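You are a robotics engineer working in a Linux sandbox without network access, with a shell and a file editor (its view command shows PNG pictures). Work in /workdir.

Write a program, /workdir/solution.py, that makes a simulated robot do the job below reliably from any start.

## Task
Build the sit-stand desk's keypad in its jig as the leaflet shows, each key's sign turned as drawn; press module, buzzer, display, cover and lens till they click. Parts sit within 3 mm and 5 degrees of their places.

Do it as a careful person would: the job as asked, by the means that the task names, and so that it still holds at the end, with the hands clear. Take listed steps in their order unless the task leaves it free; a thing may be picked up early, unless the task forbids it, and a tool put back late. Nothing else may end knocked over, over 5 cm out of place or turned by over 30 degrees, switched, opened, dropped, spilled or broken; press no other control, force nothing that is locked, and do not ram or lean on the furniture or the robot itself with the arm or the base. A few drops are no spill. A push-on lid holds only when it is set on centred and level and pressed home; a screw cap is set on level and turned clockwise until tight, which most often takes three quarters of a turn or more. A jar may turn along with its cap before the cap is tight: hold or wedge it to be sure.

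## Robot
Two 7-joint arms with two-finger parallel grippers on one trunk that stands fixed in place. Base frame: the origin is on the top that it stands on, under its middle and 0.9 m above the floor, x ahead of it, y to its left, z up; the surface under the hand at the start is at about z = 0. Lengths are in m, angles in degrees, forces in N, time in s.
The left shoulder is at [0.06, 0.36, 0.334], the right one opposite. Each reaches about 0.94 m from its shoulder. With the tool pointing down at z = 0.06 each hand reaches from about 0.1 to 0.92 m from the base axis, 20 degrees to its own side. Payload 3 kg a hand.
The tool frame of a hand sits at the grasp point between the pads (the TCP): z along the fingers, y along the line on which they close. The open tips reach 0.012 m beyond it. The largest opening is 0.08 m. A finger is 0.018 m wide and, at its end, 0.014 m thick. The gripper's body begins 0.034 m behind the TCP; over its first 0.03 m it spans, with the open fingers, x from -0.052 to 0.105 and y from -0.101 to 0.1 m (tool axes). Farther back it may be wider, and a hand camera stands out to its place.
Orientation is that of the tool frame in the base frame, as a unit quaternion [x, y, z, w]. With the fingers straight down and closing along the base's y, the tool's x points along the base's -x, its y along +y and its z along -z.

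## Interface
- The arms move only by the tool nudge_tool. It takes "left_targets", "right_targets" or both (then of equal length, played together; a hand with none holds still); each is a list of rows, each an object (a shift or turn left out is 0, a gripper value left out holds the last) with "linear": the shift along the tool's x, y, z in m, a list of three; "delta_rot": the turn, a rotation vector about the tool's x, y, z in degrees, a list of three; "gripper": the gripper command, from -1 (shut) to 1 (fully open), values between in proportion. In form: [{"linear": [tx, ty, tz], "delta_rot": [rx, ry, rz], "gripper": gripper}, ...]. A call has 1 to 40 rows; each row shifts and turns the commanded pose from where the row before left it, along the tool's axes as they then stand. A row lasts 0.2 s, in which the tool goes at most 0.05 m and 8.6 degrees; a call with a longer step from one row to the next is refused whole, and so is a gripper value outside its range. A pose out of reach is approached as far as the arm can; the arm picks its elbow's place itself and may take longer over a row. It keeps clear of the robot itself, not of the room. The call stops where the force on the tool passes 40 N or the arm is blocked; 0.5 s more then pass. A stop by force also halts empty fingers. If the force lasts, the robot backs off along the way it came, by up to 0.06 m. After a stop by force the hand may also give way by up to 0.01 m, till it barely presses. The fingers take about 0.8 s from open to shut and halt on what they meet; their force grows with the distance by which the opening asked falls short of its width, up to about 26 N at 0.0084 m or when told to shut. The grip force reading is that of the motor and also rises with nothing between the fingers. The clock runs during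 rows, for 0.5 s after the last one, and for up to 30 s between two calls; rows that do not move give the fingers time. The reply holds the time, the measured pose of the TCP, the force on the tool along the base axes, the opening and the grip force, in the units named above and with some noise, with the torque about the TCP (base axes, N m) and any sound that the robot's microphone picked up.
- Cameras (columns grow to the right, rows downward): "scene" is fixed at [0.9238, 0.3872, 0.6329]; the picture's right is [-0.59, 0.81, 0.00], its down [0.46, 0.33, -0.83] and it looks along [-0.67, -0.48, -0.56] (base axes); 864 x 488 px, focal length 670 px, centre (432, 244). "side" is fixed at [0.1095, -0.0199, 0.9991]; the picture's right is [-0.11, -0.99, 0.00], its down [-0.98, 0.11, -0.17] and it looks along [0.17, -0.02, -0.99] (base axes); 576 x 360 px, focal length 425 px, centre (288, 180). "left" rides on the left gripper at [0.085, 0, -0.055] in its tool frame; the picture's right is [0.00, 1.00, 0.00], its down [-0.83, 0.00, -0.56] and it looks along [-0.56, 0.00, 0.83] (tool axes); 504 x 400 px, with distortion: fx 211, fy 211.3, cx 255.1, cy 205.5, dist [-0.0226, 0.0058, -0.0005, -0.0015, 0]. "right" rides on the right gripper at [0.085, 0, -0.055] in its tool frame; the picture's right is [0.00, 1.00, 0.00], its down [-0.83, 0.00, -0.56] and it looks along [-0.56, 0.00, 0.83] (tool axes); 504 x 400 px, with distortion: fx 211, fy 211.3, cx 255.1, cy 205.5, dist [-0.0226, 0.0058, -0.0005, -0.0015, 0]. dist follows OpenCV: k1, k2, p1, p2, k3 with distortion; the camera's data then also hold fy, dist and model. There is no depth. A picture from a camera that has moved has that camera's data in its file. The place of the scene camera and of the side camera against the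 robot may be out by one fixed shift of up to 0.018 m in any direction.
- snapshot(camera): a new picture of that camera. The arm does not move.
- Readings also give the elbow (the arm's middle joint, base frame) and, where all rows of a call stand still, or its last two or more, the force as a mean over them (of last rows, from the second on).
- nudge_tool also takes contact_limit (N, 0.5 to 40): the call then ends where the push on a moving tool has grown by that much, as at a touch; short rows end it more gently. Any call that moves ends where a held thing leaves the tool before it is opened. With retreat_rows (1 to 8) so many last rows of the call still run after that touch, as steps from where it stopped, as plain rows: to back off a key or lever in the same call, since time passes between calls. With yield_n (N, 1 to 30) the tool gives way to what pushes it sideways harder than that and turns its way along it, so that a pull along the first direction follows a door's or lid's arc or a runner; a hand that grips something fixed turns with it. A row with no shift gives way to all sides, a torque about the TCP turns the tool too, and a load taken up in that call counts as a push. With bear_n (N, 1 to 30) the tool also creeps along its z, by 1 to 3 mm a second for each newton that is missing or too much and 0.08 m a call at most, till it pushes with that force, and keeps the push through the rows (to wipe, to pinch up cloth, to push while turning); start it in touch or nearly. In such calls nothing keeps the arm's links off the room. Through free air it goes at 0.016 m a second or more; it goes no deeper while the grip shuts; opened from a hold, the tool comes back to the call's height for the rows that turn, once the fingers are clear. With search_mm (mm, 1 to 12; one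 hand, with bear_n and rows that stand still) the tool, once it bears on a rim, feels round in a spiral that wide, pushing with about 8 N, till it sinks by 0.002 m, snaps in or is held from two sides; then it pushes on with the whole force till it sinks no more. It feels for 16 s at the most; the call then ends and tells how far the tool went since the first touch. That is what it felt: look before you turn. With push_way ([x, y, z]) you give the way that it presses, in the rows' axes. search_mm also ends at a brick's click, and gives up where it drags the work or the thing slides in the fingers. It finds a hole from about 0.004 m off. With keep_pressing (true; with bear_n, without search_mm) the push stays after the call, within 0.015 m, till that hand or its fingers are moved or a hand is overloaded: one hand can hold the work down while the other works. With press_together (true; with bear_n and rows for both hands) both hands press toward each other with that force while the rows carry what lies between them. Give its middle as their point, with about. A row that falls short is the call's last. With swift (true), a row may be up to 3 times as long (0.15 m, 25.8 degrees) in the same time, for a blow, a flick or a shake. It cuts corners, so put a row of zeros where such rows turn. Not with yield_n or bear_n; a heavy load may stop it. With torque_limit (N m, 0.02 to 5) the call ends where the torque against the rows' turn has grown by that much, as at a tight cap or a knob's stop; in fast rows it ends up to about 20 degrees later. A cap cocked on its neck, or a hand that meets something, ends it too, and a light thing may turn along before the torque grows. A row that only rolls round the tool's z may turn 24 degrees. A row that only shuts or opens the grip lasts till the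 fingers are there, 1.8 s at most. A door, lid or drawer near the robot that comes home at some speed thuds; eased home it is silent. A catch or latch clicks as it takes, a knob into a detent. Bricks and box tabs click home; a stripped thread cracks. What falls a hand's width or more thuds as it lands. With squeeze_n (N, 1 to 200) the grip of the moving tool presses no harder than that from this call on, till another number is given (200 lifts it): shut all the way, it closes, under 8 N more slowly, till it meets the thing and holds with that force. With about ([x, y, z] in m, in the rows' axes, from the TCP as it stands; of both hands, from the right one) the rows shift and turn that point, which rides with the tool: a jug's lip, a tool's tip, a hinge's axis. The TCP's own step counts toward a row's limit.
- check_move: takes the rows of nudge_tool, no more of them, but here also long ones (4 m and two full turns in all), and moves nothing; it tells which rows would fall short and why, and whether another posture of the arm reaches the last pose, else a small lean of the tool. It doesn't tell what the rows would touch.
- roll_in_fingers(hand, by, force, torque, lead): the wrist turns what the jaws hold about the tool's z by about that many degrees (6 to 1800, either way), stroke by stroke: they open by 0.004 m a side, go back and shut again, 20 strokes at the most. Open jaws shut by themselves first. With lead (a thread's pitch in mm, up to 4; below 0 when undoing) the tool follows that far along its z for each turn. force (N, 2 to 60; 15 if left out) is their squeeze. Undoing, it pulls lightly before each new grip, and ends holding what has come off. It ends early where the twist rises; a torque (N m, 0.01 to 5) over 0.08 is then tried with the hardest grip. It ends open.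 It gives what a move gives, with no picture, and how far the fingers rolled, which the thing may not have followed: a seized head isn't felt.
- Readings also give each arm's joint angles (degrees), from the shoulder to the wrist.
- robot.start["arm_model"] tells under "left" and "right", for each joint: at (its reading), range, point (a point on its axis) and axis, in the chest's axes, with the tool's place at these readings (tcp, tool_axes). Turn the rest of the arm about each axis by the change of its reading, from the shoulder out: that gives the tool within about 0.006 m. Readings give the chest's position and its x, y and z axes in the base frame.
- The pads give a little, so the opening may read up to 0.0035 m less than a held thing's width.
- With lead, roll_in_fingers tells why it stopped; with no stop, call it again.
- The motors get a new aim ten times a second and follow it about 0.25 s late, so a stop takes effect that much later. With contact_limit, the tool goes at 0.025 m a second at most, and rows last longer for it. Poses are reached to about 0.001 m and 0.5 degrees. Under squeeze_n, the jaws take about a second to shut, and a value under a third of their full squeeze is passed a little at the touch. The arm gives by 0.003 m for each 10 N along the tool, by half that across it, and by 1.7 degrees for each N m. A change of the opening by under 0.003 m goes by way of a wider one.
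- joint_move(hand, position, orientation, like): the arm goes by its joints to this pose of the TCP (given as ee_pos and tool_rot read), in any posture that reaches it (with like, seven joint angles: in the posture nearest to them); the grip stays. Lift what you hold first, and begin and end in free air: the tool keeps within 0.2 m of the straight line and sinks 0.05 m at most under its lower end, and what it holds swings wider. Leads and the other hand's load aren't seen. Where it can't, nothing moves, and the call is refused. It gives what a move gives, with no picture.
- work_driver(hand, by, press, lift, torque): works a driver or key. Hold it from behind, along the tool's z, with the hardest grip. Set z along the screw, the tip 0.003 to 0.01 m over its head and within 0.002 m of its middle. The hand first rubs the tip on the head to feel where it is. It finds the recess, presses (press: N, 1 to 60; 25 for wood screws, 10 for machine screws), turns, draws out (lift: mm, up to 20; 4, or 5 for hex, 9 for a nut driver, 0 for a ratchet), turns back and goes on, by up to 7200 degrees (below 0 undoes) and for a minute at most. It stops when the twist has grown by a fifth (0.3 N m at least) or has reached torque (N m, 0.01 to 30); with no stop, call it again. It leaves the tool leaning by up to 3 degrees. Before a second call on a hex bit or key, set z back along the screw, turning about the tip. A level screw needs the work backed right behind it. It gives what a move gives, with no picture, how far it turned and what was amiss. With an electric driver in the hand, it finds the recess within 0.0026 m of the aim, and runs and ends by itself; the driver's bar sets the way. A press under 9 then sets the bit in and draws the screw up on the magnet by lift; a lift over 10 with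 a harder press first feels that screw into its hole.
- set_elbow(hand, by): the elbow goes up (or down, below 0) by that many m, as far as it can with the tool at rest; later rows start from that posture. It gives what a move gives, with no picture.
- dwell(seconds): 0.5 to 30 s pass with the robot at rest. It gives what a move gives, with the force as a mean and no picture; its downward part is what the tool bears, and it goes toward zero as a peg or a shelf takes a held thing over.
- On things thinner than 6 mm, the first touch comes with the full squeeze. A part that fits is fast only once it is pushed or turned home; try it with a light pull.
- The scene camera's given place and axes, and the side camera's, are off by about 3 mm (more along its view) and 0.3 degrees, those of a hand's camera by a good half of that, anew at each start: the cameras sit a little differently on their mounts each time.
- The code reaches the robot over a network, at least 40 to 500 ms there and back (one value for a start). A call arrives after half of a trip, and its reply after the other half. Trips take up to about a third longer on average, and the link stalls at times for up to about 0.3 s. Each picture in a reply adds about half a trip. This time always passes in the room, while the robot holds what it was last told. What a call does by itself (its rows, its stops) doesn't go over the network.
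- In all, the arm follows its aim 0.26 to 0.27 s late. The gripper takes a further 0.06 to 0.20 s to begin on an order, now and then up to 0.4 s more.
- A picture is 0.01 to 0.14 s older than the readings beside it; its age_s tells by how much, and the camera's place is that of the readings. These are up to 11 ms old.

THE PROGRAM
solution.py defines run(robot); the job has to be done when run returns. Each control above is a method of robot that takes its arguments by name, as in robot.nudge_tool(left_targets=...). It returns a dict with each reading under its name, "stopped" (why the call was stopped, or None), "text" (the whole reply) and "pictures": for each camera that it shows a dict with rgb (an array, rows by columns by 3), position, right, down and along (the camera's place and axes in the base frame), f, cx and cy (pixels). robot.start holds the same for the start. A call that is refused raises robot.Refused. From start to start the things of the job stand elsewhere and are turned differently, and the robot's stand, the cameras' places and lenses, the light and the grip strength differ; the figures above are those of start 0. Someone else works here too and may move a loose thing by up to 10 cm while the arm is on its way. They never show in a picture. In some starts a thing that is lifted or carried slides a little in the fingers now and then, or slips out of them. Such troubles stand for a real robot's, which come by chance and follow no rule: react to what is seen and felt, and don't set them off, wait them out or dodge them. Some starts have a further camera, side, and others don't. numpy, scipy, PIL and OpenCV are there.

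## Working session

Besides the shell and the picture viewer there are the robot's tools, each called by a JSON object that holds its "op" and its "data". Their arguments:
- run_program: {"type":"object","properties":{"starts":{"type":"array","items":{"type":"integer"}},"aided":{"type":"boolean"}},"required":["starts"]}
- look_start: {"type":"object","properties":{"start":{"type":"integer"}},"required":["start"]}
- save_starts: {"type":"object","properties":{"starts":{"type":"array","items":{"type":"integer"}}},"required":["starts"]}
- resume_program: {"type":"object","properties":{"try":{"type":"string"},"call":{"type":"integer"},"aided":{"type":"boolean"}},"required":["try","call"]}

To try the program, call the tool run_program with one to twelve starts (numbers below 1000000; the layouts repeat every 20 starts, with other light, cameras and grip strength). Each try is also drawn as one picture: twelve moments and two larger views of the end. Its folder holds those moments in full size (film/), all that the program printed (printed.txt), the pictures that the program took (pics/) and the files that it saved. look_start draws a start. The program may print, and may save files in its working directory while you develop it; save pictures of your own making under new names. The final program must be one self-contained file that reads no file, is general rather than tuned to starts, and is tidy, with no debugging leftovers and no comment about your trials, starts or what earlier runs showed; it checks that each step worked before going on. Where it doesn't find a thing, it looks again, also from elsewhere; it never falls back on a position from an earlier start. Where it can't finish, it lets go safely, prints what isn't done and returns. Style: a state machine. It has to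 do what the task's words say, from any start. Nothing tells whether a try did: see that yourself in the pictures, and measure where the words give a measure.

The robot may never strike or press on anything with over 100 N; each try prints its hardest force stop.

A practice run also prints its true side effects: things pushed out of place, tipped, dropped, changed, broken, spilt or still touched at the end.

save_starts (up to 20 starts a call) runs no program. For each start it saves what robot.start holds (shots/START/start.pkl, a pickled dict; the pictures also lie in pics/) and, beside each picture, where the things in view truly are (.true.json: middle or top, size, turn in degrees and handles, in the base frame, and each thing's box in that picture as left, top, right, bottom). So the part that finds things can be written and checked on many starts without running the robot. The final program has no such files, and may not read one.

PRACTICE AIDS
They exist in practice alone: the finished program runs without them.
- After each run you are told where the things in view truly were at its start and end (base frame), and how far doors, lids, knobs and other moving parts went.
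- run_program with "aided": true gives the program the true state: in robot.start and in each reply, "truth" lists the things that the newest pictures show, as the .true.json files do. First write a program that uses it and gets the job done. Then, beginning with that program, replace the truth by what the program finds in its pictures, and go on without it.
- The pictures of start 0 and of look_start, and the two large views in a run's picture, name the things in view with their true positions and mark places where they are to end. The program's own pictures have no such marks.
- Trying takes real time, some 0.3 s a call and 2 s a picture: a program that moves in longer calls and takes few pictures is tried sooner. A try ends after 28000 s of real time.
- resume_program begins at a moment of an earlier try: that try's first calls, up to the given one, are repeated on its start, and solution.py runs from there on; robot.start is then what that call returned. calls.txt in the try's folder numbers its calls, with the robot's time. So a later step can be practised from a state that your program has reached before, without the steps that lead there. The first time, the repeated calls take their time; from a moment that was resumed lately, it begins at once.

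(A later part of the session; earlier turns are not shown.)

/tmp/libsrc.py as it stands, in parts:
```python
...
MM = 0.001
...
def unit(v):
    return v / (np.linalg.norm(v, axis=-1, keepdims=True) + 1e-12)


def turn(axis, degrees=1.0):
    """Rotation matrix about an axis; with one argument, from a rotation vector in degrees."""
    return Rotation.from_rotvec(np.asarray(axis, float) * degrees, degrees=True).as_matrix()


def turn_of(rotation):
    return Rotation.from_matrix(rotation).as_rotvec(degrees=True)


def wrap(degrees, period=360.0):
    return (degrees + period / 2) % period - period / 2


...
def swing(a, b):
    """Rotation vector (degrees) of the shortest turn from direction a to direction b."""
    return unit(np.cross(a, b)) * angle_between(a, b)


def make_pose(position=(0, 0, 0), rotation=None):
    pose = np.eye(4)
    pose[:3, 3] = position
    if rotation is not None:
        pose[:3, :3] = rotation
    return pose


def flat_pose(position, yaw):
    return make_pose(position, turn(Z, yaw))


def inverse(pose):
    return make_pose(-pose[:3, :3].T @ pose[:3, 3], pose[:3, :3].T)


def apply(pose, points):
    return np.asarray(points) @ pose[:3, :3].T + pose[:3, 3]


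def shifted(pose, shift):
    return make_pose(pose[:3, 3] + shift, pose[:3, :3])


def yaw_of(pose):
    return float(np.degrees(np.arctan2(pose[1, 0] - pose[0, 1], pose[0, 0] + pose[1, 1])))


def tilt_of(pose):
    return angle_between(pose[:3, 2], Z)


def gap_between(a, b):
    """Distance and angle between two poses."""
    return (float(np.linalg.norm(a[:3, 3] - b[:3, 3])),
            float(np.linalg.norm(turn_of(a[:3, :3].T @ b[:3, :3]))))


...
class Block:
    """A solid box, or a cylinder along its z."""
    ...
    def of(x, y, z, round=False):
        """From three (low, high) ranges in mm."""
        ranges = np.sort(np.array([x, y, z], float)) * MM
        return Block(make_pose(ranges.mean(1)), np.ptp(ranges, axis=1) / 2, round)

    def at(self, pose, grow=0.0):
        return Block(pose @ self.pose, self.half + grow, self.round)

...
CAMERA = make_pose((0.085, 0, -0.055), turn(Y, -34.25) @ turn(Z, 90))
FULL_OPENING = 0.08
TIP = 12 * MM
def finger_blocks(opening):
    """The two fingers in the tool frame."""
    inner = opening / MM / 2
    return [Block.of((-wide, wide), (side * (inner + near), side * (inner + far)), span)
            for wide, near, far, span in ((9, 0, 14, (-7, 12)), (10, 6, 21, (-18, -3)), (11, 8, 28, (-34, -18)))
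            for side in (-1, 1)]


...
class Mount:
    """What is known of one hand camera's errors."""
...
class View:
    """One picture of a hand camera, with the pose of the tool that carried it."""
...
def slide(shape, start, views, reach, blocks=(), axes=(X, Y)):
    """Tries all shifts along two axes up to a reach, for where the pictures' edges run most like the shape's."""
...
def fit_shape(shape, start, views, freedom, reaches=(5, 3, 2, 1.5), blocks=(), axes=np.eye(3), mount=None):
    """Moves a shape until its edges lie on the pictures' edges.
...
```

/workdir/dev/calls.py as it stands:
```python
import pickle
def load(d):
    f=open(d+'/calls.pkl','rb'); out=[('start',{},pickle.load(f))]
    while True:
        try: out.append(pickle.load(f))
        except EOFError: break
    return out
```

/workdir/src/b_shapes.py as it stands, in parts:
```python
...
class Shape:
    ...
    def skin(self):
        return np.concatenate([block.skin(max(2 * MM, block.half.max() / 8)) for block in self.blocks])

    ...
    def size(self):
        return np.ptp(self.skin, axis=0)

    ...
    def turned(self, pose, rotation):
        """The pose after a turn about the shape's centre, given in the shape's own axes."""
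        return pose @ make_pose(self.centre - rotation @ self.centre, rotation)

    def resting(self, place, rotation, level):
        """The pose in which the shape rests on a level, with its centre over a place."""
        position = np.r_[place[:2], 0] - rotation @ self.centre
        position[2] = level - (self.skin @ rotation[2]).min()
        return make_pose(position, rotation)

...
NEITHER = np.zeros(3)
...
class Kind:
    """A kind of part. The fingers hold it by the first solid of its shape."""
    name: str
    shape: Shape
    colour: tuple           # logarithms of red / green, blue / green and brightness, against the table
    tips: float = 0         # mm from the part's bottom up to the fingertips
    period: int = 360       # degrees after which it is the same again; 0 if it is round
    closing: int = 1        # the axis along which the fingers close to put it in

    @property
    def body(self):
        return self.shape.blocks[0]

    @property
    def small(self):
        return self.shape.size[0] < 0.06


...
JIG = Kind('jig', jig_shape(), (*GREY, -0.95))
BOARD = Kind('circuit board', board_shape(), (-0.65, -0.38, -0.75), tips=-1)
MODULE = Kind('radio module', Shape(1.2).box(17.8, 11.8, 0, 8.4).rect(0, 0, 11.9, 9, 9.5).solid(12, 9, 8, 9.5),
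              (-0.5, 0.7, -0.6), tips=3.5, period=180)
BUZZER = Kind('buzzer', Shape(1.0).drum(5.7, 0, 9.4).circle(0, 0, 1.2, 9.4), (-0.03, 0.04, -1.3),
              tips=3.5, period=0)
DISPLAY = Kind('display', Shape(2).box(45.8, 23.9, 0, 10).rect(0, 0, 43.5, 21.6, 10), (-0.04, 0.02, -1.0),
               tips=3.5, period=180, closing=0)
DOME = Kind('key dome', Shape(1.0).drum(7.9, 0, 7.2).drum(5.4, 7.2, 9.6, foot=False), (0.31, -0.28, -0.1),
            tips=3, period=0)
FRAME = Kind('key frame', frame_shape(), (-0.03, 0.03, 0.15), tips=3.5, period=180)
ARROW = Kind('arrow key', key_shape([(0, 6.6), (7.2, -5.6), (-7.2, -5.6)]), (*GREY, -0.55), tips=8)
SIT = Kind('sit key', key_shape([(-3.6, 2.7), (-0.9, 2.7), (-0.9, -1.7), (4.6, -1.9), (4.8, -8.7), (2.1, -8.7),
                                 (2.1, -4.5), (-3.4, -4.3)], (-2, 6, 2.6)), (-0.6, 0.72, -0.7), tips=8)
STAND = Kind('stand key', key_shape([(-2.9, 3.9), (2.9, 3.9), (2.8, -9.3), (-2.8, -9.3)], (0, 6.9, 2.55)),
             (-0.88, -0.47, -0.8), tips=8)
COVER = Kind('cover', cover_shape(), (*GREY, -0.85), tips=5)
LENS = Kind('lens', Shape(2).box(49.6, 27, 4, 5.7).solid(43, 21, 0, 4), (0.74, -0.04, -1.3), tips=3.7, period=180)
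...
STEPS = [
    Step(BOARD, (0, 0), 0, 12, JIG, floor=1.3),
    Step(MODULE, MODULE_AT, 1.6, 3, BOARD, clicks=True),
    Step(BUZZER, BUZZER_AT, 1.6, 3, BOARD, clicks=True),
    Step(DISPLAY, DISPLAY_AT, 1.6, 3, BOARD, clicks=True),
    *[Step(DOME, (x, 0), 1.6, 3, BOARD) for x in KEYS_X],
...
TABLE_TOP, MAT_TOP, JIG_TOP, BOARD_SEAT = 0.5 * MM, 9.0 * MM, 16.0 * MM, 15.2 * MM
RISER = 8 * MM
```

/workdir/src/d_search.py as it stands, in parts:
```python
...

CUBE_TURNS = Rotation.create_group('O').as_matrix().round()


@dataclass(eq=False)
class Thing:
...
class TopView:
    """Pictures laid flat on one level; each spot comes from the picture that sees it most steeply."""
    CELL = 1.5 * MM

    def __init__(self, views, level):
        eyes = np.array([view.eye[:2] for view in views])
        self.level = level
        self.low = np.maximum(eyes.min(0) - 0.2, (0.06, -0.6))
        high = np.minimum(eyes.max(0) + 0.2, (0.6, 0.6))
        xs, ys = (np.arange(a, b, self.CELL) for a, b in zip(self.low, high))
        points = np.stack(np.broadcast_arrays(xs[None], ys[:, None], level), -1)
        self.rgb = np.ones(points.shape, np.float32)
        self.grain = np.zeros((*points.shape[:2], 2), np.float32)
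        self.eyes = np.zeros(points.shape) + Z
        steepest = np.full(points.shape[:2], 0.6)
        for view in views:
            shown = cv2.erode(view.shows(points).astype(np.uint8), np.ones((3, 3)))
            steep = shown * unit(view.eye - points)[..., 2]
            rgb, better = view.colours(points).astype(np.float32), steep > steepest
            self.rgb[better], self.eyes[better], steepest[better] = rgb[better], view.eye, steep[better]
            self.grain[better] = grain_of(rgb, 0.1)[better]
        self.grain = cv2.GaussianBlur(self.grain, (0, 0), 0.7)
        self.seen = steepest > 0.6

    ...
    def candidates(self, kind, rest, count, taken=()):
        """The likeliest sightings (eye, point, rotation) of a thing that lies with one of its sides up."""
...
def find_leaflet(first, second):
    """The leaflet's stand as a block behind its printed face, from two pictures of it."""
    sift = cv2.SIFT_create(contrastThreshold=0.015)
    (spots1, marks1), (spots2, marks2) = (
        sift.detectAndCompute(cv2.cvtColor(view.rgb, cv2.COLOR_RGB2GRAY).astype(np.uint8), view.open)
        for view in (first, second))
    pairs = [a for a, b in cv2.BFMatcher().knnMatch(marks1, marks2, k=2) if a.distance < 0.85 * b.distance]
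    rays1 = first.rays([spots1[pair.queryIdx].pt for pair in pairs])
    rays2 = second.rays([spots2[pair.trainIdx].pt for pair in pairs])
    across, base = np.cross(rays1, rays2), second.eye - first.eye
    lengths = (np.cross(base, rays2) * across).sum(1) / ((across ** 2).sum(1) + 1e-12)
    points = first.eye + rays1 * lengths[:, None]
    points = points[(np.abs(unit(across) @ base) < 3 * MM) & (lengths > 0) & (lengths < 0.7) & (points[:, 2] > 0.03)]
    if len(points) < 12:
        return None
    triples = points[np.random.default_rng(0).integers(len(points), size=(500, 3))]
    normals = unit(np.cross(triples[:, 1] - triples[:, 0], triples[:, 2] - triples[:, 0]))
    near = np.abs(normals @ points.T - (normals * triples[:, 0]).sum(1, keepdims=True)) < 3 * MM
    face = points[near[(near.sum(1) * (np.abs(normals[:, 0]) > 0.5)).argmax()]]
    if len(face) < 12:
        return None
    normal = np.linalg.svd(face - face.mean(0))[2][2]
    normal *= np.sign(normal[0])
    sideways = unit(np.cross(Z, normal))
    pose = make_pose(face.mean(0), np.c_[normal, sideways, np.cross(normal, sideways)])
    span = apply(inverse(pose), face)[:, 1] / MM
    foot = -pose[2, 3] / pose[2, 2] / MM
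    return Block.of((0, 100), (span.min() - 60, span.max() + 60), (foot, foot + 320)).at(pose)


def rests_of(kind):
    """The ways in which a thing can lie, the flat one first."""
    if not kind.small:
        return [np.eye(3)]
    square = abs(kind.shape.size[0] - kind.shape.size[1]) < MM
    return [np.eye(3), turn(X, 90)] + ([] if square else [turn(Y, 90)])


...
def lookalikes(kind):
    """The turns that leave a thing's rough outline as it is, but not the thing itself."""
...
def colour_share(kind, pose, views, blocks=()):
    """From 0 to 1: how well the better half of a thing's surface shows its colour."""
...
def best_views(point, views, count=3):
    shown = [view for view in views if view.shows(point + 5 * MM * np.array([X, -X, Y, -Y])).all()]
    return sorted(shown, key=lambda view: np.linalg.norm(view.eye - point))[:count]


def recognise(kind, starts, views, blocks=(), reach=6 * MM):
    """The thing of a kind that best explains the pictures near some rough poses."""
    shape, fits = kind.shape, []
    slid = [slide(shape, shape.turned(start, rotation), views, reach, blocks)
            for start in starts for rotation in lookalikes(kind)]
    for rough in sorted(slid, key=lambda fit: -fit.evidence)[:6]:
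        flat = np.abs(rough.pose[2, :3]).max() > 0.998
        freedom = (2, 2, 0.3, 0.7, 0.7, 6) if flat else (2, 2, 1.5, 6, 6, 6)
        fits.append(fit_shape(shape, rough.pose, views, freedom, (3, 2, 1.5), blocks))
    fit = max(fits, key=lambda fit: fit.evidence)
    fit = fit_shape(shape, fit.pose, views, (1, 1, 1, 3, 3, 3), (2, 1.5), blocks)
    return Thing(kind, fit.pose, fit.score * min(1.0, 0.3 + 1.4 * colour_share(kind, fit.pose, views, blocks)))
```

```bash
cd /workdir && python3 - <<'E'
s=open('src/b_shapes.py').read()
s=s.replace("    closing: int = 1        # the axis along which the fingers close to put it in\n","")
s=s.replace("tips=3.5, period=180, closing=0)","tips=3.5, period=180)")
open('src/b_shapes.py','w').write(s)

s=open('src/d_search.py').read()
s=s.replace('''    span = apply(inverse(pose), face)[:, 1] / MM
    foot = -pose[2, 3] / pose[2, 2] / MM
    return Block.of((0, 100), (span.min() - 60, span.max() + 60), (foot, foot + 320)).at(pose)''','''    span = apply(inverse(pose), face)[:, 1] / MM
    foot = -pose[2, 3] / pose[2, 2] / MM
    width, height = LEAFLET_SIZE
    return Block.of((0, 100), (span.max() - width, span.min() + width), (foot, foot + height)).at(pose)''')
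s=s.replace('''CUBE_TURNS = Rotation.create_group('O').as_matrix().round()
''','''CUBE_TURNS = Rotation.create_group('O').as_matrix().round()
LEAFLET_SIZE = (420, 320)
''')
a=s.index("def recognise(")
s=s[:a]+'''def lies_flat(pose):
    return np.abs(pose[2, :3]).max() > 0.999


def recognise(kind, starts, views, blocks=(), reach=6 * MM):
    """The thing of a kind that best explains the pictures near some rough poses."""
    shape = kind.shape
    slid = [slide(shape, shape.turned(start, rotation), views, reach, blocks)
            for start in starts for rotation in lookalikes(kind)]
    fits = [fit_shape(shape, rough.pose, views,
                      (2, 2, 0.2, 0.02, 0.02, 6) if lies_flat(rough.pose) else (2, 2, 1.5, 6, 6, 6), (3, 2, 1.5), blocks)
            for rough in sorted(slid, key=lambda fit: -fit.evidence)[:6]]
    fit = max(fits, key=lambda fit: fit.evidence * (1.1 if lies_flat(fit.pose) else 1))
    freer = fit_shape(shape, fit.pose, views, (1, 1, 1, 4, 4, 3), (2, 1.5), blocks)
    if freer.score > fit.score + 0.06:
        fit = freer
    return Thing(kind, fit.pose, fit.score * min(1.0, 0.3 + 1.4 * colour_share(kind, fit.pose, views, blocks)))
'''
open('src/d_search.py','w').write(s)
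E
cat > src/e_bench.py <<'E'


# ---------------------------------------------------------------- the work place

TABLE = Block.of((-1000, 2000), (-2000, 2000), (-1000, TABLE_TOP / MM))
MAST = [Block.of((-30, 70), (-50, 50), (0, 50), round=True), Block.of((-5, 45), (-25, 25), (0, 900), round=True),
        Block.of((0, 97), (-27, 27), (100, 130))]
HAND = [Block.of((-24, 24), (-102, 102), (-50, -34)), Block.of((-33, 33), (-102, 102), (-110, -50)),
        Block.of((-52, -28), (-18, 18), (-82, -46)), Block.of((30, 112), (-26, 26), (-100, -46)),
        Block.of((-55, 55), (-55, 55), (-260, -100), round=True)]
SEARCH_ORDER = [(BOARD, COVER, FRAME), (LENS, SIT, STAND, DOME), (DISPLAY, MODULE, ARROW, BUZZER)]
FOUND = 0.47        # the least score at which a thing counts as seen


@cache
def hand_skin(opening_mm):
    """Points over the fingers and, with a margin, over the rest of the hand."""
    return np.concatenate([block.skin(2.5 * MM) for block in finger_blocks(opening_mm * MM)]
                          + [block.at(np.eye(4), 3 * MM).skin(9 * MM) for block in HAND])


def hand_points(opening, held=None, grip=None):
    points = hand_skin(round(opening / MM))
    return points if held is None else np.r_[points, apply(grip, held.kind.shape.skin)]


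def is_clear(points, blocks, margin):
    for block in blocks:
        top = block.pose[2, 3] + np.abs(block.pose[2, :3]) @ block.half
        low = points[points[:, 2] < top + margin]
        if len(low) and block.distance(low).min() < margin:
            return False
    return True


class Bench:
    """What is known of the work place."""

    def __init__(self):
        self.mat = self.leaflet = self.jig = None
        self.keypad = None      # the pose of the board's underside in the jig
        self.risers = []
        self.loose = []
        self.built = {}         # for each step that is done, its part's pose on the keypad
        self.mistaken = []      # things that a closer look did not bear out

    def assembly(self):
        things = [Thing(step.kind, self.keypad @ pose) for step, pose in self.built.items()]
        return things if self.jig is None else [Thing(JIG, self.jig)] + things

    def solids(self, but=None, grow=0.0):
        """The blocks of the jig and of all parts."""
        return [block for thing in self.assembly() + self.loose if thing is not but
                for block in thing.blocks(grow if thing in self.loose else 0.0)]

    def obstacles(self, but=None):
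        standing = [block.at(np.eye(4), 3 * MM) for block in [*MAST, self.leaflet] if block]
        return [block for block in [TABLE, self.mat] if block] + self.risers + standing + self.solids(but, 1 * MM)

    def missing(self, held=None):
        kinds = [step.kind for step in STEPS if step not in self.built]
        for thing in self.loose + [held] * (held is not None):
            if thing.kind in kinds:
                kinds.remove(thing.kind)
        return kinds

    def beyond_mat(self, place):
        """How far a place lies outside the mat's outline, and the direction away from the mat."""
        distances = self.mat.distance(np.r_[place[:2], -1] + MM * np.array([NEITHER, X, Y]))
        return distances[0], unit(np.r_[distances[1:] - distances[0], 0])

    def supports(self, kind, place, but=None):
        """The levels and slopes on which a thing may rest at a place."""
        radius = kind.shape.size.max() / 2 + 4 * MM
        slopes = (12, 24) if kind.small else (4, 9)
        beyond, outward = self.beyond_mat(place)
        found = []
        if beyond < radius:
            found += [(MAT_TOP, NEITHER)] + [(MAT_TOP + RISER, NEITHER)] * (kind in RISERS)
        if beyond > -radius:
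            found.append((TABLE_TOP, NEITHER))
        if abs(beyond) < radius:
            found += [(TABLE_TOP, np.cross(Z, outward) * slope) for slope in slopes]
        tops = {round(block.pose[2, 3] + block.half[2], 3) for block in self.solids(but) + self.risers
                if block.distance(np.r_[place[:2], block.pose[2, 3]][None])[0] < 0.6 * radius}
        found += [(top, NEITHER) for top in tops]
        if tops:
            found += [(level, axis * slopes[0] * 1.5) for level in (found[0][0], *sorted(tops)[:2])
                      for axis in (X, Y, -X, -Y)]
        return found

    def restings(self, kind, eye, point, rotation, but=None):
        """The poses in which a thing may rest whose top is seen from an eye toward a point."""
        poses = []
        for level, slope in self.supports(kind, point, but):
            leaning = turn(slope) @ rotation
            top = 2 * apply(kind.shape.resting(point, leaning, level), kind.shape.centre)[2] - level
            place = eye + (point - eye) * (eye[2] - top) / (eye[2] - point[2])
            poses.append(kind.shape.resting(place, leaning, level))
        return poses

    def guesses(self, kind, count, views, top, taken):
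        sightings = [sighting for rest in rests_of(kind) for sighting in top.candidates(kind, rest, count, taken)]
        return [recognise(kind, self.restings(kind, eye, point, rotation), best_views(point, views))
                for eye, point, rotation in sightings if best_views(point, views)]

    def find_jig(self, views):
        guesses = self.guesses(JIG, 2, views, TopView(views, JIG_TOP), [self.leaflet])
        best = max(guesses, key=lambda guess: guess.score, default=None)
        if best is None or best.score < 0.6:
            return None
        return flat_pose([*best.pose[:2, 3], JIG_TOP], -90 + wrap(yaw_of(best.pose) + 90, 180))

    def search(self, views, kinds, on_things=False):
        """Looks for one thing for each entry of kinds, and adds those that it finds."""
        top, kinds = TopView(views, 17 * MM), list(kinds)
        for group in SEARCH_ORDER:
            covered = [thing for thing in self.assembly() + self.loose if not on_things or thing.kind.small]
            taken = [self.leaflet] + [block for thing in covered for block in thing.blocks(-2 * MM * on_things)]
            guesses = [guess for kind in group if kind in kinds
                       for guess in self.guesses(kind, kinds.count(kind) + 1 + 2 * kind.small, views, top, taken)]
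            for guess in sorted(guesses, key=lambda guess: -guess.score):
                others = [thing for thing in self.assembly() + self.loose if thing.kind is not FRAME or not on_things]
                others += [thing for thing in self.mistaken if thing.kind is guess.kind]
                if guess.score > FOUND and guess.kind in kinds and not any(map(guess.overlaps, others)):
                    kinds.remove(guess.kind)
                    self.add(guess)

    def add(self, thing):
        self.loose.append(thing)
        if thing.kind in RISERS and abs(thing.pose[2, 3] - MAT_TOP - RISER) < 2 * MM and tilt_of(thing.pose) < 2:
            if self.beyond_mat(thing.centre)[0] < 0 and np.linalg.norm(thing.centre - self.jig[:3, 3]) > 0.06:
                self.risers += [block.at(thing.pose) for block in RISERS[thing.kind]]

    def measure(self, thing, views):
        """Measures a loose thing anew, from close pictures. Tells whether it is still there."""
        kind, centre = thing.kind, thing.centre
        blocks = self.solids(but=thing)
        upright = [turn(Z, yaw_of(thing.pose))] if tilt_of(thing.pose) < 45 else []
        starts = [thing.pose] + [kind.shape.resting(centre, rotation, level) for rotation in upright
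                                 for level, slope in self.supports(kind, centre, thing) if not slope.any()]
        best = recognise(kind, starts, views, blocks, 4 * MM)
        if best.score < 0.6 or tilt_of(best.pose) > 5:
            top = TopView(views, centre[2] + kind.shape.size[2] / 2, centre, kind.shape.size[0] / 2 + 0.03)
            for rest in rests_of(kind):
                for eye, point, rotation in top.candidates(kind, rest, 1, self.solids(but=thing)):
                    guess = recognise(kind, self.restings(kind, eye, point, rotation, thing), views, blocks, 4 * MM)
                    if guess.score > best.score + 0.03:
                        best = guess
        thing.pose, thing.score = best.pose, best.score
        return best.score > FOUND

    def drop_vanished(self, views):
        """Forgets the loose things that the pictures should show and do not."""
        for thing in list(self.loose):
            near = [view for view in best_views(thing.centre, views) if np.linalg.norm(view.eye - thing.centre) < 0.2]
            if near:
                fit = fit_shape(thing.kind.shape, thing.pose, near, (2, 2, 1, 2, 2, 3), blocks=self.solids(but=thing))
                if fit.count > 30 and fit.score < 0.25:
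                    self.loose.remove(thing)
E
python3 - <<'E'
s=open('/workdir/src/b_shapes.py').read()
s=s.replace("RISER = 8 * MM\n","""
# The board and the lens are laid out on two risers each.
RISER = 8 * MM
RISERS = {kind: [Block.of((x - 4, x + 4), (-half, half), (-8, 0)) for x in (-apart, apart)]
          for kind, apart, half in ((BOARD, 57, 30), (LENS, 12, 17))}
""")
open('/workdir/src/b_shapes.py','w').write(s)
s=open('/workdir/src/d_search.py').read()
s=s.replace('''    def __init__(self, views, level):
        eyes = np.array([view.eye[:2] for view in views])
        self.level = level
        self.low = np.maximum(eyes.min(0) - 0.2, (0.06, -0.6))
        high = np.minimum(eyes.max(0) + 0.2, (0.6, 0.6))
''','''    def __init__(self, views, level, around=None, reach=0.22):
        middles = np.array([view.eye[:2] for view in views] if around is None else [around[:2]])
        self.level = level
        self.low = np.maximum(middles.min(0) - reach, (0.06, -0.6))
        high = np.minimum(middles.max(0) + reach, (0.6, 0.6))
''')
s=s.replace("steepest = np.full(points.shape[:2], 0.6)","steepest = np.full(points.shape[:2], self.FLATTEST)").replace("self.seen = steepest > 0.6","self.seen = steepest > self.FLATTEST")
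s=s.replace("    CELL = 1.5 * MM\n","    CELL = 1.5 * MM\n    FLATTEST = 0.55\n")
open('/workdir/src/d_search.py','w').write(s)
E
cat > src/f_arm.py <<'E'


# ---------------------------------------------------------------- arms

DOWN = np.diag([-1.0, 1.0, -1.0])


class Trouble(Exception):
    """A step did not go as planned; the job takes it up again."""


def tool_pose(position, yaw, pitch=0.0):
    """The tool pointing down; a pitch above zero lifts the camera's side."""
    return make_pose(position, turn(Z, yaw) @ turn(Y, pitch) @ DOWN)


def looking_at(point, yaw, pitch, distance):
    """The tool pose from which the hand's camera looks straight at a point."""
    tool = tool_pose(NEITHER, yaw, pitch)
    return shifted(tool, point - apply(tool @ CAMERA, distance * Z))


def backed_off(tool, distance):
    return shifted(tool, -distance * tool[:3, 2])


class Arm:
    """One arm: keeps track of its commanded pose and turns poses into rows."""

    def __init__(self, robot, side):
        self.robot, self.side = robot, side
        self.sign = 1 if side == 'left' else -1
        start = robot.start
        self.shoulder = np.array(start['chest position']) + start['arm_model'][side]['point'][0]
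        self.rest = tool_pose((0.3, 0.62 * self.sign, 0.2), 0)
        self.mount = Mount()
        self.clicks = 0
        self.read(start)
        self.aim, self.width = self.pose, self.opening

    def read(self, reply):
        self.stopped = reply.get('stopped') or ''
        self.pose = make_pose(reply[self.side + '_ee_pos'],
                              Rotation.from_quat(reply[self.side + '_tool_rot']).as_matrix())
        self.opening = reply[self.side + '_opening']
        self.force = np.array(reply[self.side + '_force'])
        self.clicks += sum(str(reply.get('heard')).count(sound) for sound in ('snap', 'click'))

    def wrist(self, pose):
        """A pose as yaw, lean and twist; the yaw is counted the way that the wrist can get there."""
        lean = swing(-Z, pose[:3, 2])
        yaw = yaw_of(make_pose(rotation=turn(-lean) @ pose[:3, :3] @ DOWN))
        reach = pose[:3, 3] - self.shoulder
        middle = np.degrees(np.arctan2(reach[1], reach[0])) - 45 * self.sign
        return middle + wrap(yaw - middle), lean, abs(wrap(yaw - middle))

    def effort(self, pose):
        """How awkward a pose is for the arm; beyond 10 it is not worth trying."""
        reach = apply(pose, -0.2 * Z)[:2] - self.shoulder[:2]
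        to_mast = MAST[1].pose[:2, 3] - self.shoulder[:2]
        along = np.clip(to_mast @ reach / (reach @ reach), 0, 1)
        if np.linalg.norm(along * reach - to_mast) < 0.1:
            return np.inf
        return (self.wrist(pose)[2] / 150) ** 4 + ((np.linalg.norm(reach) - 0.44) / 0.3) ** 2

    def course(self, start, goal):
        """Points from start to goal: a straight line, bent where it comes near the arm's own base."""
        points = np.linspace(start, goal, 41) - self.shoulder
        radii = np.hypot(points[:, 0], points[:, 1])
        points[:, :2] *= np.maximum(1, min(0.33, radii[0], radii[-1]) / radii)[:, None]
        return points + self.shoulder

    def path(self, start, goals, step, turn_step=7.5):
        poses = []
        for goal in goals:
            (yaw0, lean0, _), (yaw1, lean1, _) = self.wrist(start), self.wrist(goal)
            distance, angle = gap_between(start, goal)
            if angle < 30 and distance < 0.1:
                yaw1 = yaw0 + wrap(yaw1 - yaw0)
            course = self.course(start[:3, 3], goal[:3, 3])
            length = 40 * np.linalg.norm(np.diff(course, axis=0), axis=1).max()
            sweep = abs(yaw1 - yaw0) + np.linalg.norm(lean1 - lean0)
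            count = max(1, int(np.ceil(max(length / step, sweep / turn_step) - 1e-6)))
            for t in np.arange(1, count + 1) / count:
                rotation = turn(lean0 + t * (lean1 - lean0)) @ turn(Z, yaw0 + t * (yaw1 - yaw0)) @ DOWN
                poses.append(make_pose([np.interp(40 * t, np.arange(41), c) for c in course.T], rotation))
            start = goal
        return poses

    @staticmethod
    def rows(start, poses):
        steps = [inverse(a) @ b for a, b in zip([start] + poses, poses)]
        return [{'linear': s[:3, 3].tolist(), 'delta_rot': turn_of(s[:3, :3]).tolist()} for s in steps]

    def send(self, rows, end, **options):
        """Runs rows that should end at a pose. Tells whether they did."""
        reply = self.robot.nudge_tool(**{self.side + '_targets': rows}, **options)
        self.read(reply)
        distance, angle = gap_between(self.pose, end)
        self.aim = end if not self.stopped and distance < 3 * MM and angle < 1 else self.pose
        return not self.stopped and distance < 12 * MM and angle < 4

    def move(self, *goals, step=0.04, **options):
        poses = self.path(self.aim, goals, step)
        for first in range(0, len(poses), 40):
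            piece = poses[first:first + 40]
            if not self.send(self.rows(self.aim, piece), piece[-1], **options):
                return False
        return True

    def can_reach(self, *goals):
        rows = self.rows(self.aim, self.path(self.aim, goals, 0.1, 45))
        try:
            reply = self.robot.check_move(**{self.side + '_targets': rows})
        except self.robot.Refused:
            return False
        return 'short' not in reply['text']

    def settle(self, goal):
        """Brings the measured pose onto a goal close by."""
        for _ in range(5):
            miss = goal[:3, 3] - self.pose[:3, 3]
            twist = turn_of(goal[:3, :3] @ self.pose[:3, :3].T)
            if np.linalg.norm(miss[:2]) < 0.35 * MM and abs(miss[2]) < 0.5 * MM and np.linalg.norm(twist) < 0.4:
                break
            self.move(make_pose(self.aim[:3, 3] + 0.6 * miss, turn(0.6 * twist) @ self.aim[:3, :3]))

    def feel(self, shift, limit=3, step=2 * MM):
        """Shifts the tool slowly. Tells whether it got there without a touch."""
        return self.move(shifted(self.aim, shift), step=step, contact_limit=limit)

    def bear(self, force, rows=8, **options):
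        self.send([{}] * rows, self.aim, bear_n=force, **options)
        self.aim = make_pose(self.pose[:3, 3], self.aim[:3, :3])

    def set_width(self, width):
        self.width = float(np.clip(width, 0, FULL_OPENING))
        self.send([{'gripper': 2 * self.width / FULL_OPENING - 1}, {}, {}], self.aim)

    def look(self):
        picture = self.robot.snapshot(camera=self.side)['pictures'][self.side]
        return View(picture, self.pose, self.width, self.mount)
E
cat > src/g_plan.py <<'E'


# ---------------------------------------------------------------- planning grasps and routes

HOVER = 35 * MM                 # how far from a grasp the hand stops to look
CARRY_HEIGHT = 46 * MM          # of the lowest point of hand and load
PITCHES = np.arange(-26, 51, 2)
WIDEST = 0.066


@dataclass(eq=False)
class Plan:
    arm: Arm
    thing: Thing
    grasp: np.ndarray
    opening: float                      # of the fingers as they come down
    cost: float
    seat: np.ndarray = None             # the thing's pose on the keypad; None if it is only to be laid down better
    seating: np.ndarray = None          # the tool's pose as it puts the thing in


def upright_grasp(kind, yaw):
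    """The tool's pose in the frame of a part that it holds from above."""
    return tool_pose((0, 0, kind.tips * MM + TIP), yaw)


def grip_of(thing, tool):
    """The thing's pose in the tool frame once the pads have squared it."""
    grip = inverse(tool) @ thing.pose
    axes = grip[:3, :3].T
    if thing.kind.body.round and abs(axes[2, 1]) < 0.7:
        axis = Y - axes[2] * axes[2, 1]
    else:
        axis = max([*axes, *-axes], key=lambda axis: axis[1])
    rotation, centre = turn(swing(axis, Y)), apply(grip, thing.kind.shape.centre)
    return make_pose(centre * [1, 0, 1] - rotation @ centre, rotation) @ grip


def width_in(kind, grip, inset=0.0):
    """How wide a thing is between the pads, or between the pads less a rim."""
    points = apply(grip, kind.shape.skin)
    between = (np.abs(points[:, 0]) < 9 * MM - inset) & (points[:, 2] < TIP - inset)
    return 2 * np.abs(points[between, 1]).max(initial=0)


def best_pitch(grip):
    """The pitch at which the hand lays a held thing down most nearly upright, and the tilt that remains."""
    ups = np.sin(np.radians(PITCHES)) * grip[0, 2] - np.cos(np.radians(PITCHES)) * grip[2, 2]
    tilts = np.degrees(np.arccos(np.clip(ups, -1, 1)))
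    best = (tilts + 0.2 * np.abs(PITCHES)).argmin()
    return PITCHES[best], tilts[best]


def closing_lines(thing):
    """The directions along which the fingers can close on a thing, each with a cost."""
    axes = thing.pose[:3, :3].T
    if not thing.kind.body.round:
        exact = [axis for axis, size in zip(axes, thing.kind.shape.size) if size < WIDEST]
    elif abs(axes[2, 2]) > 0.8:
        exact = [turn(axes[2], angle) @ axes[0] for angle in range(0, 180, 15)]
    else:
        exact = [unit(np.cross(Z, axes[2])), axes[2]]
    lines = []
    for line in exact:
        level = unit(line * [1, 1, 0])
        if abs(line[2]) < 0.55:
            lines += [(line, 0.0)] + [(level, 1.0)] * int(abs(line[2]) > 0.1)
            if not thing.kind.body.round or abs(axes[2, 2]) <= 0.8:
                lines += [(turn(Z, skew) @ level, 4.0) for skew in (-18, 18)]
    return lines


class Planner:
    """Finds grasps, places and routes that touch nothing."""

    def __init__(self, bench, arms):
        self.bench, self.arms = bench, arms

    def fits(self, tool, opening, obstacles, held=None, grip=None, margin=0.4 * MM):
        return is_clear(apply(tool, hand_points(opening, held, grip)), obstacles, margin)

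    def opening_for(self, thing, grasp, obstacles):
        """How far to open the fingers for a grasp; None if there is no room for it."""
        width = width_in(thing.kind, inverse(grasp) @ thing.pose)
        for spare in (14 * MM, 7 * MM):
            opening = width + spare
            if opening <= FULL_OPENING and self.fits(grasp, opening, obstacles + thing.blocks()):
                return opening if self.fits(backed_off(grasp, HOVER), opening, obstacles) else None
        return None

    def detour(self, arm, grasp):
        """The cost of getting to a grasp from where the arm is."""
        distance, angle = gap_between(arm.pose, backed_off(grasp, HOVER))
        if distance < 0.012 and angle < 12:
            return -1.5 + angle / 20
        return 0.5 * distance + angle / 500 + 0.4 * (gap_between(arm.pose, arm.rest)[0] < 0.02)

    def seatings(self, step):
        """The yaws, in the part's frame, at which the hand has room to put it in, with the tool's pose."""
        kind, found = step.kind, {}
        for yaw in (0, 90, 180, 270):
            tool = self.bench.keypad @ step.pose @ upright_grasp(kind, yaw)
            width = width_in(kind, inverse(upright_grasp(kind, yaw)))
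            lifted = shifted(tool, Z * MM * max(0, step.floor + 1 - kind.tips))
            if width < WIDEST and self.fits(lifted, width + 6 * MM, self.bench.obstacles()):
                found[yaw] = tool
        return found

    def direct_plans(self, step, thing):
        """Plans in which the hand takes a part and puts it straight in."""
        kind, plans = thing.kind, []
        if tilt_of(thing.pose) > 35:
            return plans
        seatings, obstacles = self.seatings(step), self.bench.obstacles(but=thing)
        for yaw in range(0, 360, 90 if kind.period else 15):
            yaws = [other for other in seatings if not kind.period or (other - yaw) % kind.period == 0]
            for lift in (0, 0.8, 1.6) if yaws else ():
                grasp = backed_off(thing.pose @ upright_grasp(kind, yaw), lift * MM)
                opening = self.opening_for(thing, grasp, obstacles)
                if opening:
                    cost = lift + 0.5 * (opening < width_in(kind, inverse(grasp) @ thing.pose) + 10 * MM)
                    plans += [Plan(arm, thing, grasp, opening,
                                   cost + arm.effort(grasp) + arm.effort(seatings[other]) + self.detour(arm, grasp)
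                                   + 0.5 * (other % 180 != 0),
                                   step.pose @ flat_pose(NEITHER, other - yaw), seatings[other])
                              for arm in self.arms for other in yaws]
                    break
        return plans

    def shifting_plans(self, thing):
        """Plans in which the hand takes a thing any way it can and lays it down free, and more upright."""
        kind, plans = thing.kind, []
        obstacles = self.bench.obstacles(but=thing)
        centre = apply(thing.pose, kind.body.pose[:3, 3])
        pitches = (0, -26, -18, -10, 10, 20, 30, 40, 50) if kind.small else (0,)
        places = [centre] if kind.small else [centre + x * kind.shape.size[0] * thing.pose[:3, 0]
                                              for x in (0, -0.15, 0.15, -0.3, 0.3)]
        for (line, cost), sign, pitch, place in itertools.product(closing_lines(thing), (1, -1), pitches, places):
            across = sign * line
            along = turn(across, pitch) @ unit(across * across[2] - Z)
            rotation = np.c_[np.cross(across, along), across, along]
            for depth in (6, 8.5, 10, 11.2, 12.2):
                grasp = make_pose(place - depth * MM * along, rotation)
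                opening = self.opening_for(thing, grasp, obstacles)
                grip = grip_of(thing, grasp)
                if opening and width_in(kind, grip, 1 * MM) > width_in(kind, grip) - 1 * MM > 0:
                    laying, tilt = best_pitch(grip)
                    extra = (cost + max(0, tilt - 15) / 5 + (abs(pitch) + abs(laying)) / 60 + (depth > 11) * 0.3
                             + np.linalg.norm(place - centre) / 0.03)
                    plans += [Plan(arm, thing, grasp, opening, extra + arm.effort(grasp) + self.detour(arm, grasp))
                              for arm in self.arms]
                    break
        return plans

    def layings(self, arm, held, grip, opening):
        """Tool poses that lay a held thing down on a free spot of the mat, the best first."""
        bench, shape = self.bench, held.kind.shape
        spots = np.array([[x, y, MAT_TOP + 4 * MM] for x in np.arange(0.28, 0.45, 0.015)
                          for y in np.arange(-0.24, 0.25, 0.02)])
        room = np.min([block.distance(spots) for block in bench.solids() + bench.risers + [bench.leaflet]]
                      + [-bench.mat.distance(spots - Z) + 0.02], axis=0)
        worth = np.minimum(room, 0.06) - 0.1 * np.abs(spots[:, 1] - 0.05 * arm.sign) - 0.1 * np.abs(spots[:, 0] - 0.36)
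        pitch, obstacles = best_pitch(grip)[0], bench.obstacles()
        things = obstacles[2:]
        for spot in spots[np.argsort(-worth)[:60]]:
            poses = []
            for yaw in range(0, 360, 45 if held.kind.small else 90):
                tool = tool_pose(NEITHER, yaw, pitch)
                tool = shifted(tool, spot - apply(tool @ grip, shape.centre))
                lowest = apply(tool, hand_points(opening, held, grip))[:, 2].min()
                poses.append(shifted(tool, Z * (MAT_TOP - lowest)))
            for tool in sorted(poses, key=arm.effort)[:4]:
                corners = apply(tool @ grip, shape.skin)
                if (bench.mat.distance(corners - Z).max() < -3 * MM
                        and self.fits(tool, opening + 0.01, things, held, grip, margin=4 * MM)):
                    yield tool

    def routes(self, arm, goal, opening, held=None, grip=None):
        """Lists of poses by which the hand gets to a goal, the lowest and shortest first."""
        points, obstacles = hand_points(opening, held, grip), self.bench.obstacles()

        def raised(pose, height):
            return shifted(pose, Z * max(0, height - apply(pose, points)[:, 2].min()))

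        def inward(pose):
            place = pose[:3, 3] * [0, 1, 1] + 0.36 * X
            return make_pose(np.clip(place, -0.25, 0.25) * [0, 1, 0] + place * [1, 0, 1], pose[:3, :3])

        for height in CARRY_HEIGHT + np.array([0, 0.03, 0.09]):
            first, last = raised(arm.aim, height), raised(goal, height)
            for by_way in ([], [inward(first)], [inward(last)], [inward(first), inward(last)]):
                if all(is_clear(apply(pose, points), obstacles, 4 * MM)
                       for pose in arm.path(first, [*by_way, last], 0.025, 12)[:-1]):
                    yield [first, *by_way, last, goal]
E
```

```text
(no output)
```

```bash
cd /workdir && python3 - <<'E'
import sys; sys.path.insert(0,'/workdir/dev')
from calls import load
for d in ('007_start0','010_start0'):
    c=load('/workdir/runs/'+d); show=0; cnt=0
    for i,(n,kw,r) in enumerate(c):
        if n=='nudge_tool':
            if 'contact_limit' in kw: show=5; cnt+=1; print()
            if show and cnt in (2,3,5):
                show-=1; rows=kw['right_targets']
                print(d[:3],i,{k:v for k,v in kw.items() if 'targets' not in k},len(rows),round(sum(x.get('linear',[0,0,0])[2] for x in rows)*1e3,1),rows[0].get('gripper'),r['clock'],r['right_ee_pos'],r['right_force'],r.get('right_mean force'),r['right_opening'],r.get('heard'))
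E
```

```text
007 71 {'contact_limit': 3} 5 9.0 None 100.7 [0.2359, 0.0395, 0.0338] [-0.2, -1.4, -0.6] None 0.0109 snap
007 73 {'bear_n': 6} 8 0.0 None 103.5 [0.2359, 0.0396, 0.0333] [-0.2, -2.6, 5.4] [-0.8, -3.15, 5.47] 0.0109 None
007 74 {'bear_n': 20} 8 0.0 None 105.8 [0.2364, 0.0398, 0.0329] [-2.8, -8.0, 18.9] [-2.33, -7.7, 19.07] 0.0109 None
007 76 {} 3 0.0 -0.5499999999999999 109.0 [0.2366, 0.0396, 0.0333] [-0.7, 0.0, -0.8] [-0.01, -0.1, -0.09] 0.0176 None
007 77 {} 1 -40.0 None 110.0 [0.2335, 0.0393, 0.0662] [-0.1, 0.5, -0.4] None 0.0176 None

007 102 {'contact_limit': 3} 5 9.0 None 137.9 [0.2362, 0.0078, 0.0334] [0.2, -0.6, 0.6] None 0.0107 snap
007 104 {'bear_n': 6} 8 0.0 None 140.7 [0.2363, 0.0078, 0.0333] [-0.5, -1.9, 7.1] [-0.8, -1.48, 6.03] 0.0107 None
007 105 {'bear_n': 20} 8 0.0 None 143.2 [0.2366, 0.0082, 0.0323] [-2.5, -5.5, 20.1] [-2.62, -5.16, 18.72] 0.0107 None
007 107 {} 3 0.0 -0.5499999999999999 146.1 [0.2367, 0.0081, 0.0326] [-0.4, -0.7, 0.0] [-0.05, -0.18, 0.0] 0.0176 None
007 108 {} 1 -40.0 None 147.3 [0.2359, 0.0079, 0.0662] [1.1, 0.5, 0.0] None 0.0176 None


007 167 {'contact_limit': 3} 5 9.0 None 221.0 [0.2511, -0.0288, 0.0327] [-0.1, 0.3, 0.1] None 0.0147 None
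007 169 {'bear_n': 6} 8 0.0 None 223.8 [0.2511, -0.0285, 0.0326] [-1.0, -0.8, 3.9] [-1.04, -1.41, 5.68] 0.0147 None
007 171 {} 3 0.0 -0.45000000000000007 226.3 [0.2512, -0.0285, 0.0326] [-0.3, 0.1, -0.5] [0.19, -0.06, 0.23] 0.022 None
007 172 {} 1 -40.0 None 227.2 [0.2501, -0.0285, 0.0711] [-0.1, 0.6, 0.1] None 0.022 None
007 174 {} 4 -2.3 None 229.4 [0.2505, 0.0044, 0.0683] [1.7, -0.1, -0.1] None 0.022 None



010 20 {'contact_limit': 2} 7 14.0 None 402.3 [0.2522, -0.0301, 0.0486] [0.2, 0.9, 0.9] None 0.0209 None
010 21 {'bear_n': 8, 'search_mm': 3} 8 0.0 None 408.4 [0.2513, -0.0273, 0.0429] [0.4, 0.0, 0.9] [-0.1, -0.67, 7.05] 0.0209 None
010 23 {} 3 -12.0 None 410.2 [0.2509, -0.0274, 0.0542] [0.4, -0.1, 0.0] None 0.0209 None
010 24 {} 1 0.3 None 411.3 [0.2522, -0.0277, 0.0539] [0.2, 0.1, 0.3] None 0.0209 None
010 25 {} 1 -0.4 None 412.3 [0.2521, -0.0277, 0.0539] [0.3, 0.6, 0.4] None 0.0209 None

010 30 {'contact_limit': 2} 7 14.0 None 418.2 [0.2527, -0.0285, 0.0485] [0.2, -0.1, 0.9] None 0.0209 None
010 31 {'bear_n': 3} 8 -0.0 None 420.6 [0.2506, -0.0286, 0.0468] [-0.4, -0.5, 0.2] [0.02, -0.04, -0.1] 0.0209 None
010 32 {'bear_n': 3} 8 -0.0 None 423.1 [0.2516, -0.0283, 0.0429] [-0.9, 0.2, 3.1] [-1.26, 0.23, 0.94] 0.0209 None
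010 34 {} 3 -12.0 None 425.1 [0.2513, -0.0283, 0.0542] [-0.4, -0.1, 0.3] None 0.0209 None
010 35 {} 1 0.3 None 426.1 [0.2513, -0.0284, 0.0545] [0.0, -0.1, -0.7] None 0.0209 None


010 52 {'contact_limit': 2} 7 14.0 None 447.4 [0.2524, -0.0278, 0.0486] [0.0, -0.3, -0.1] None 0.0209 None
010 53 {'bear_n': 3} 8 -0.0 None 449.8 [0.2515, -0.0284, 0.0485] [-0.7, 0.3, 3.1] [0.08, -0.06, 3.5] 0.0209 None
010 54 {'bear_n': 3} 8 -0.0 None 452.2 [0.2512, -0.0285, 0.0474] [0.4, 0.5, 0.6] [-0.32, -0.12, 2.35] 0.0209 None
010 55 {'bear_n': 3} 8 -0.0 None 454.6 [0.2517, -0.0281, 0.0428] [0.2, -0.6, 3.7] [-0.12, -0.55, 4.49] 0.0209 None
010 57 {} 3 -12.0 None 456.4 [0.2518, -0.0287, 0.0534] [0.5, 0.5, 0.3] None 0.0209 None
```

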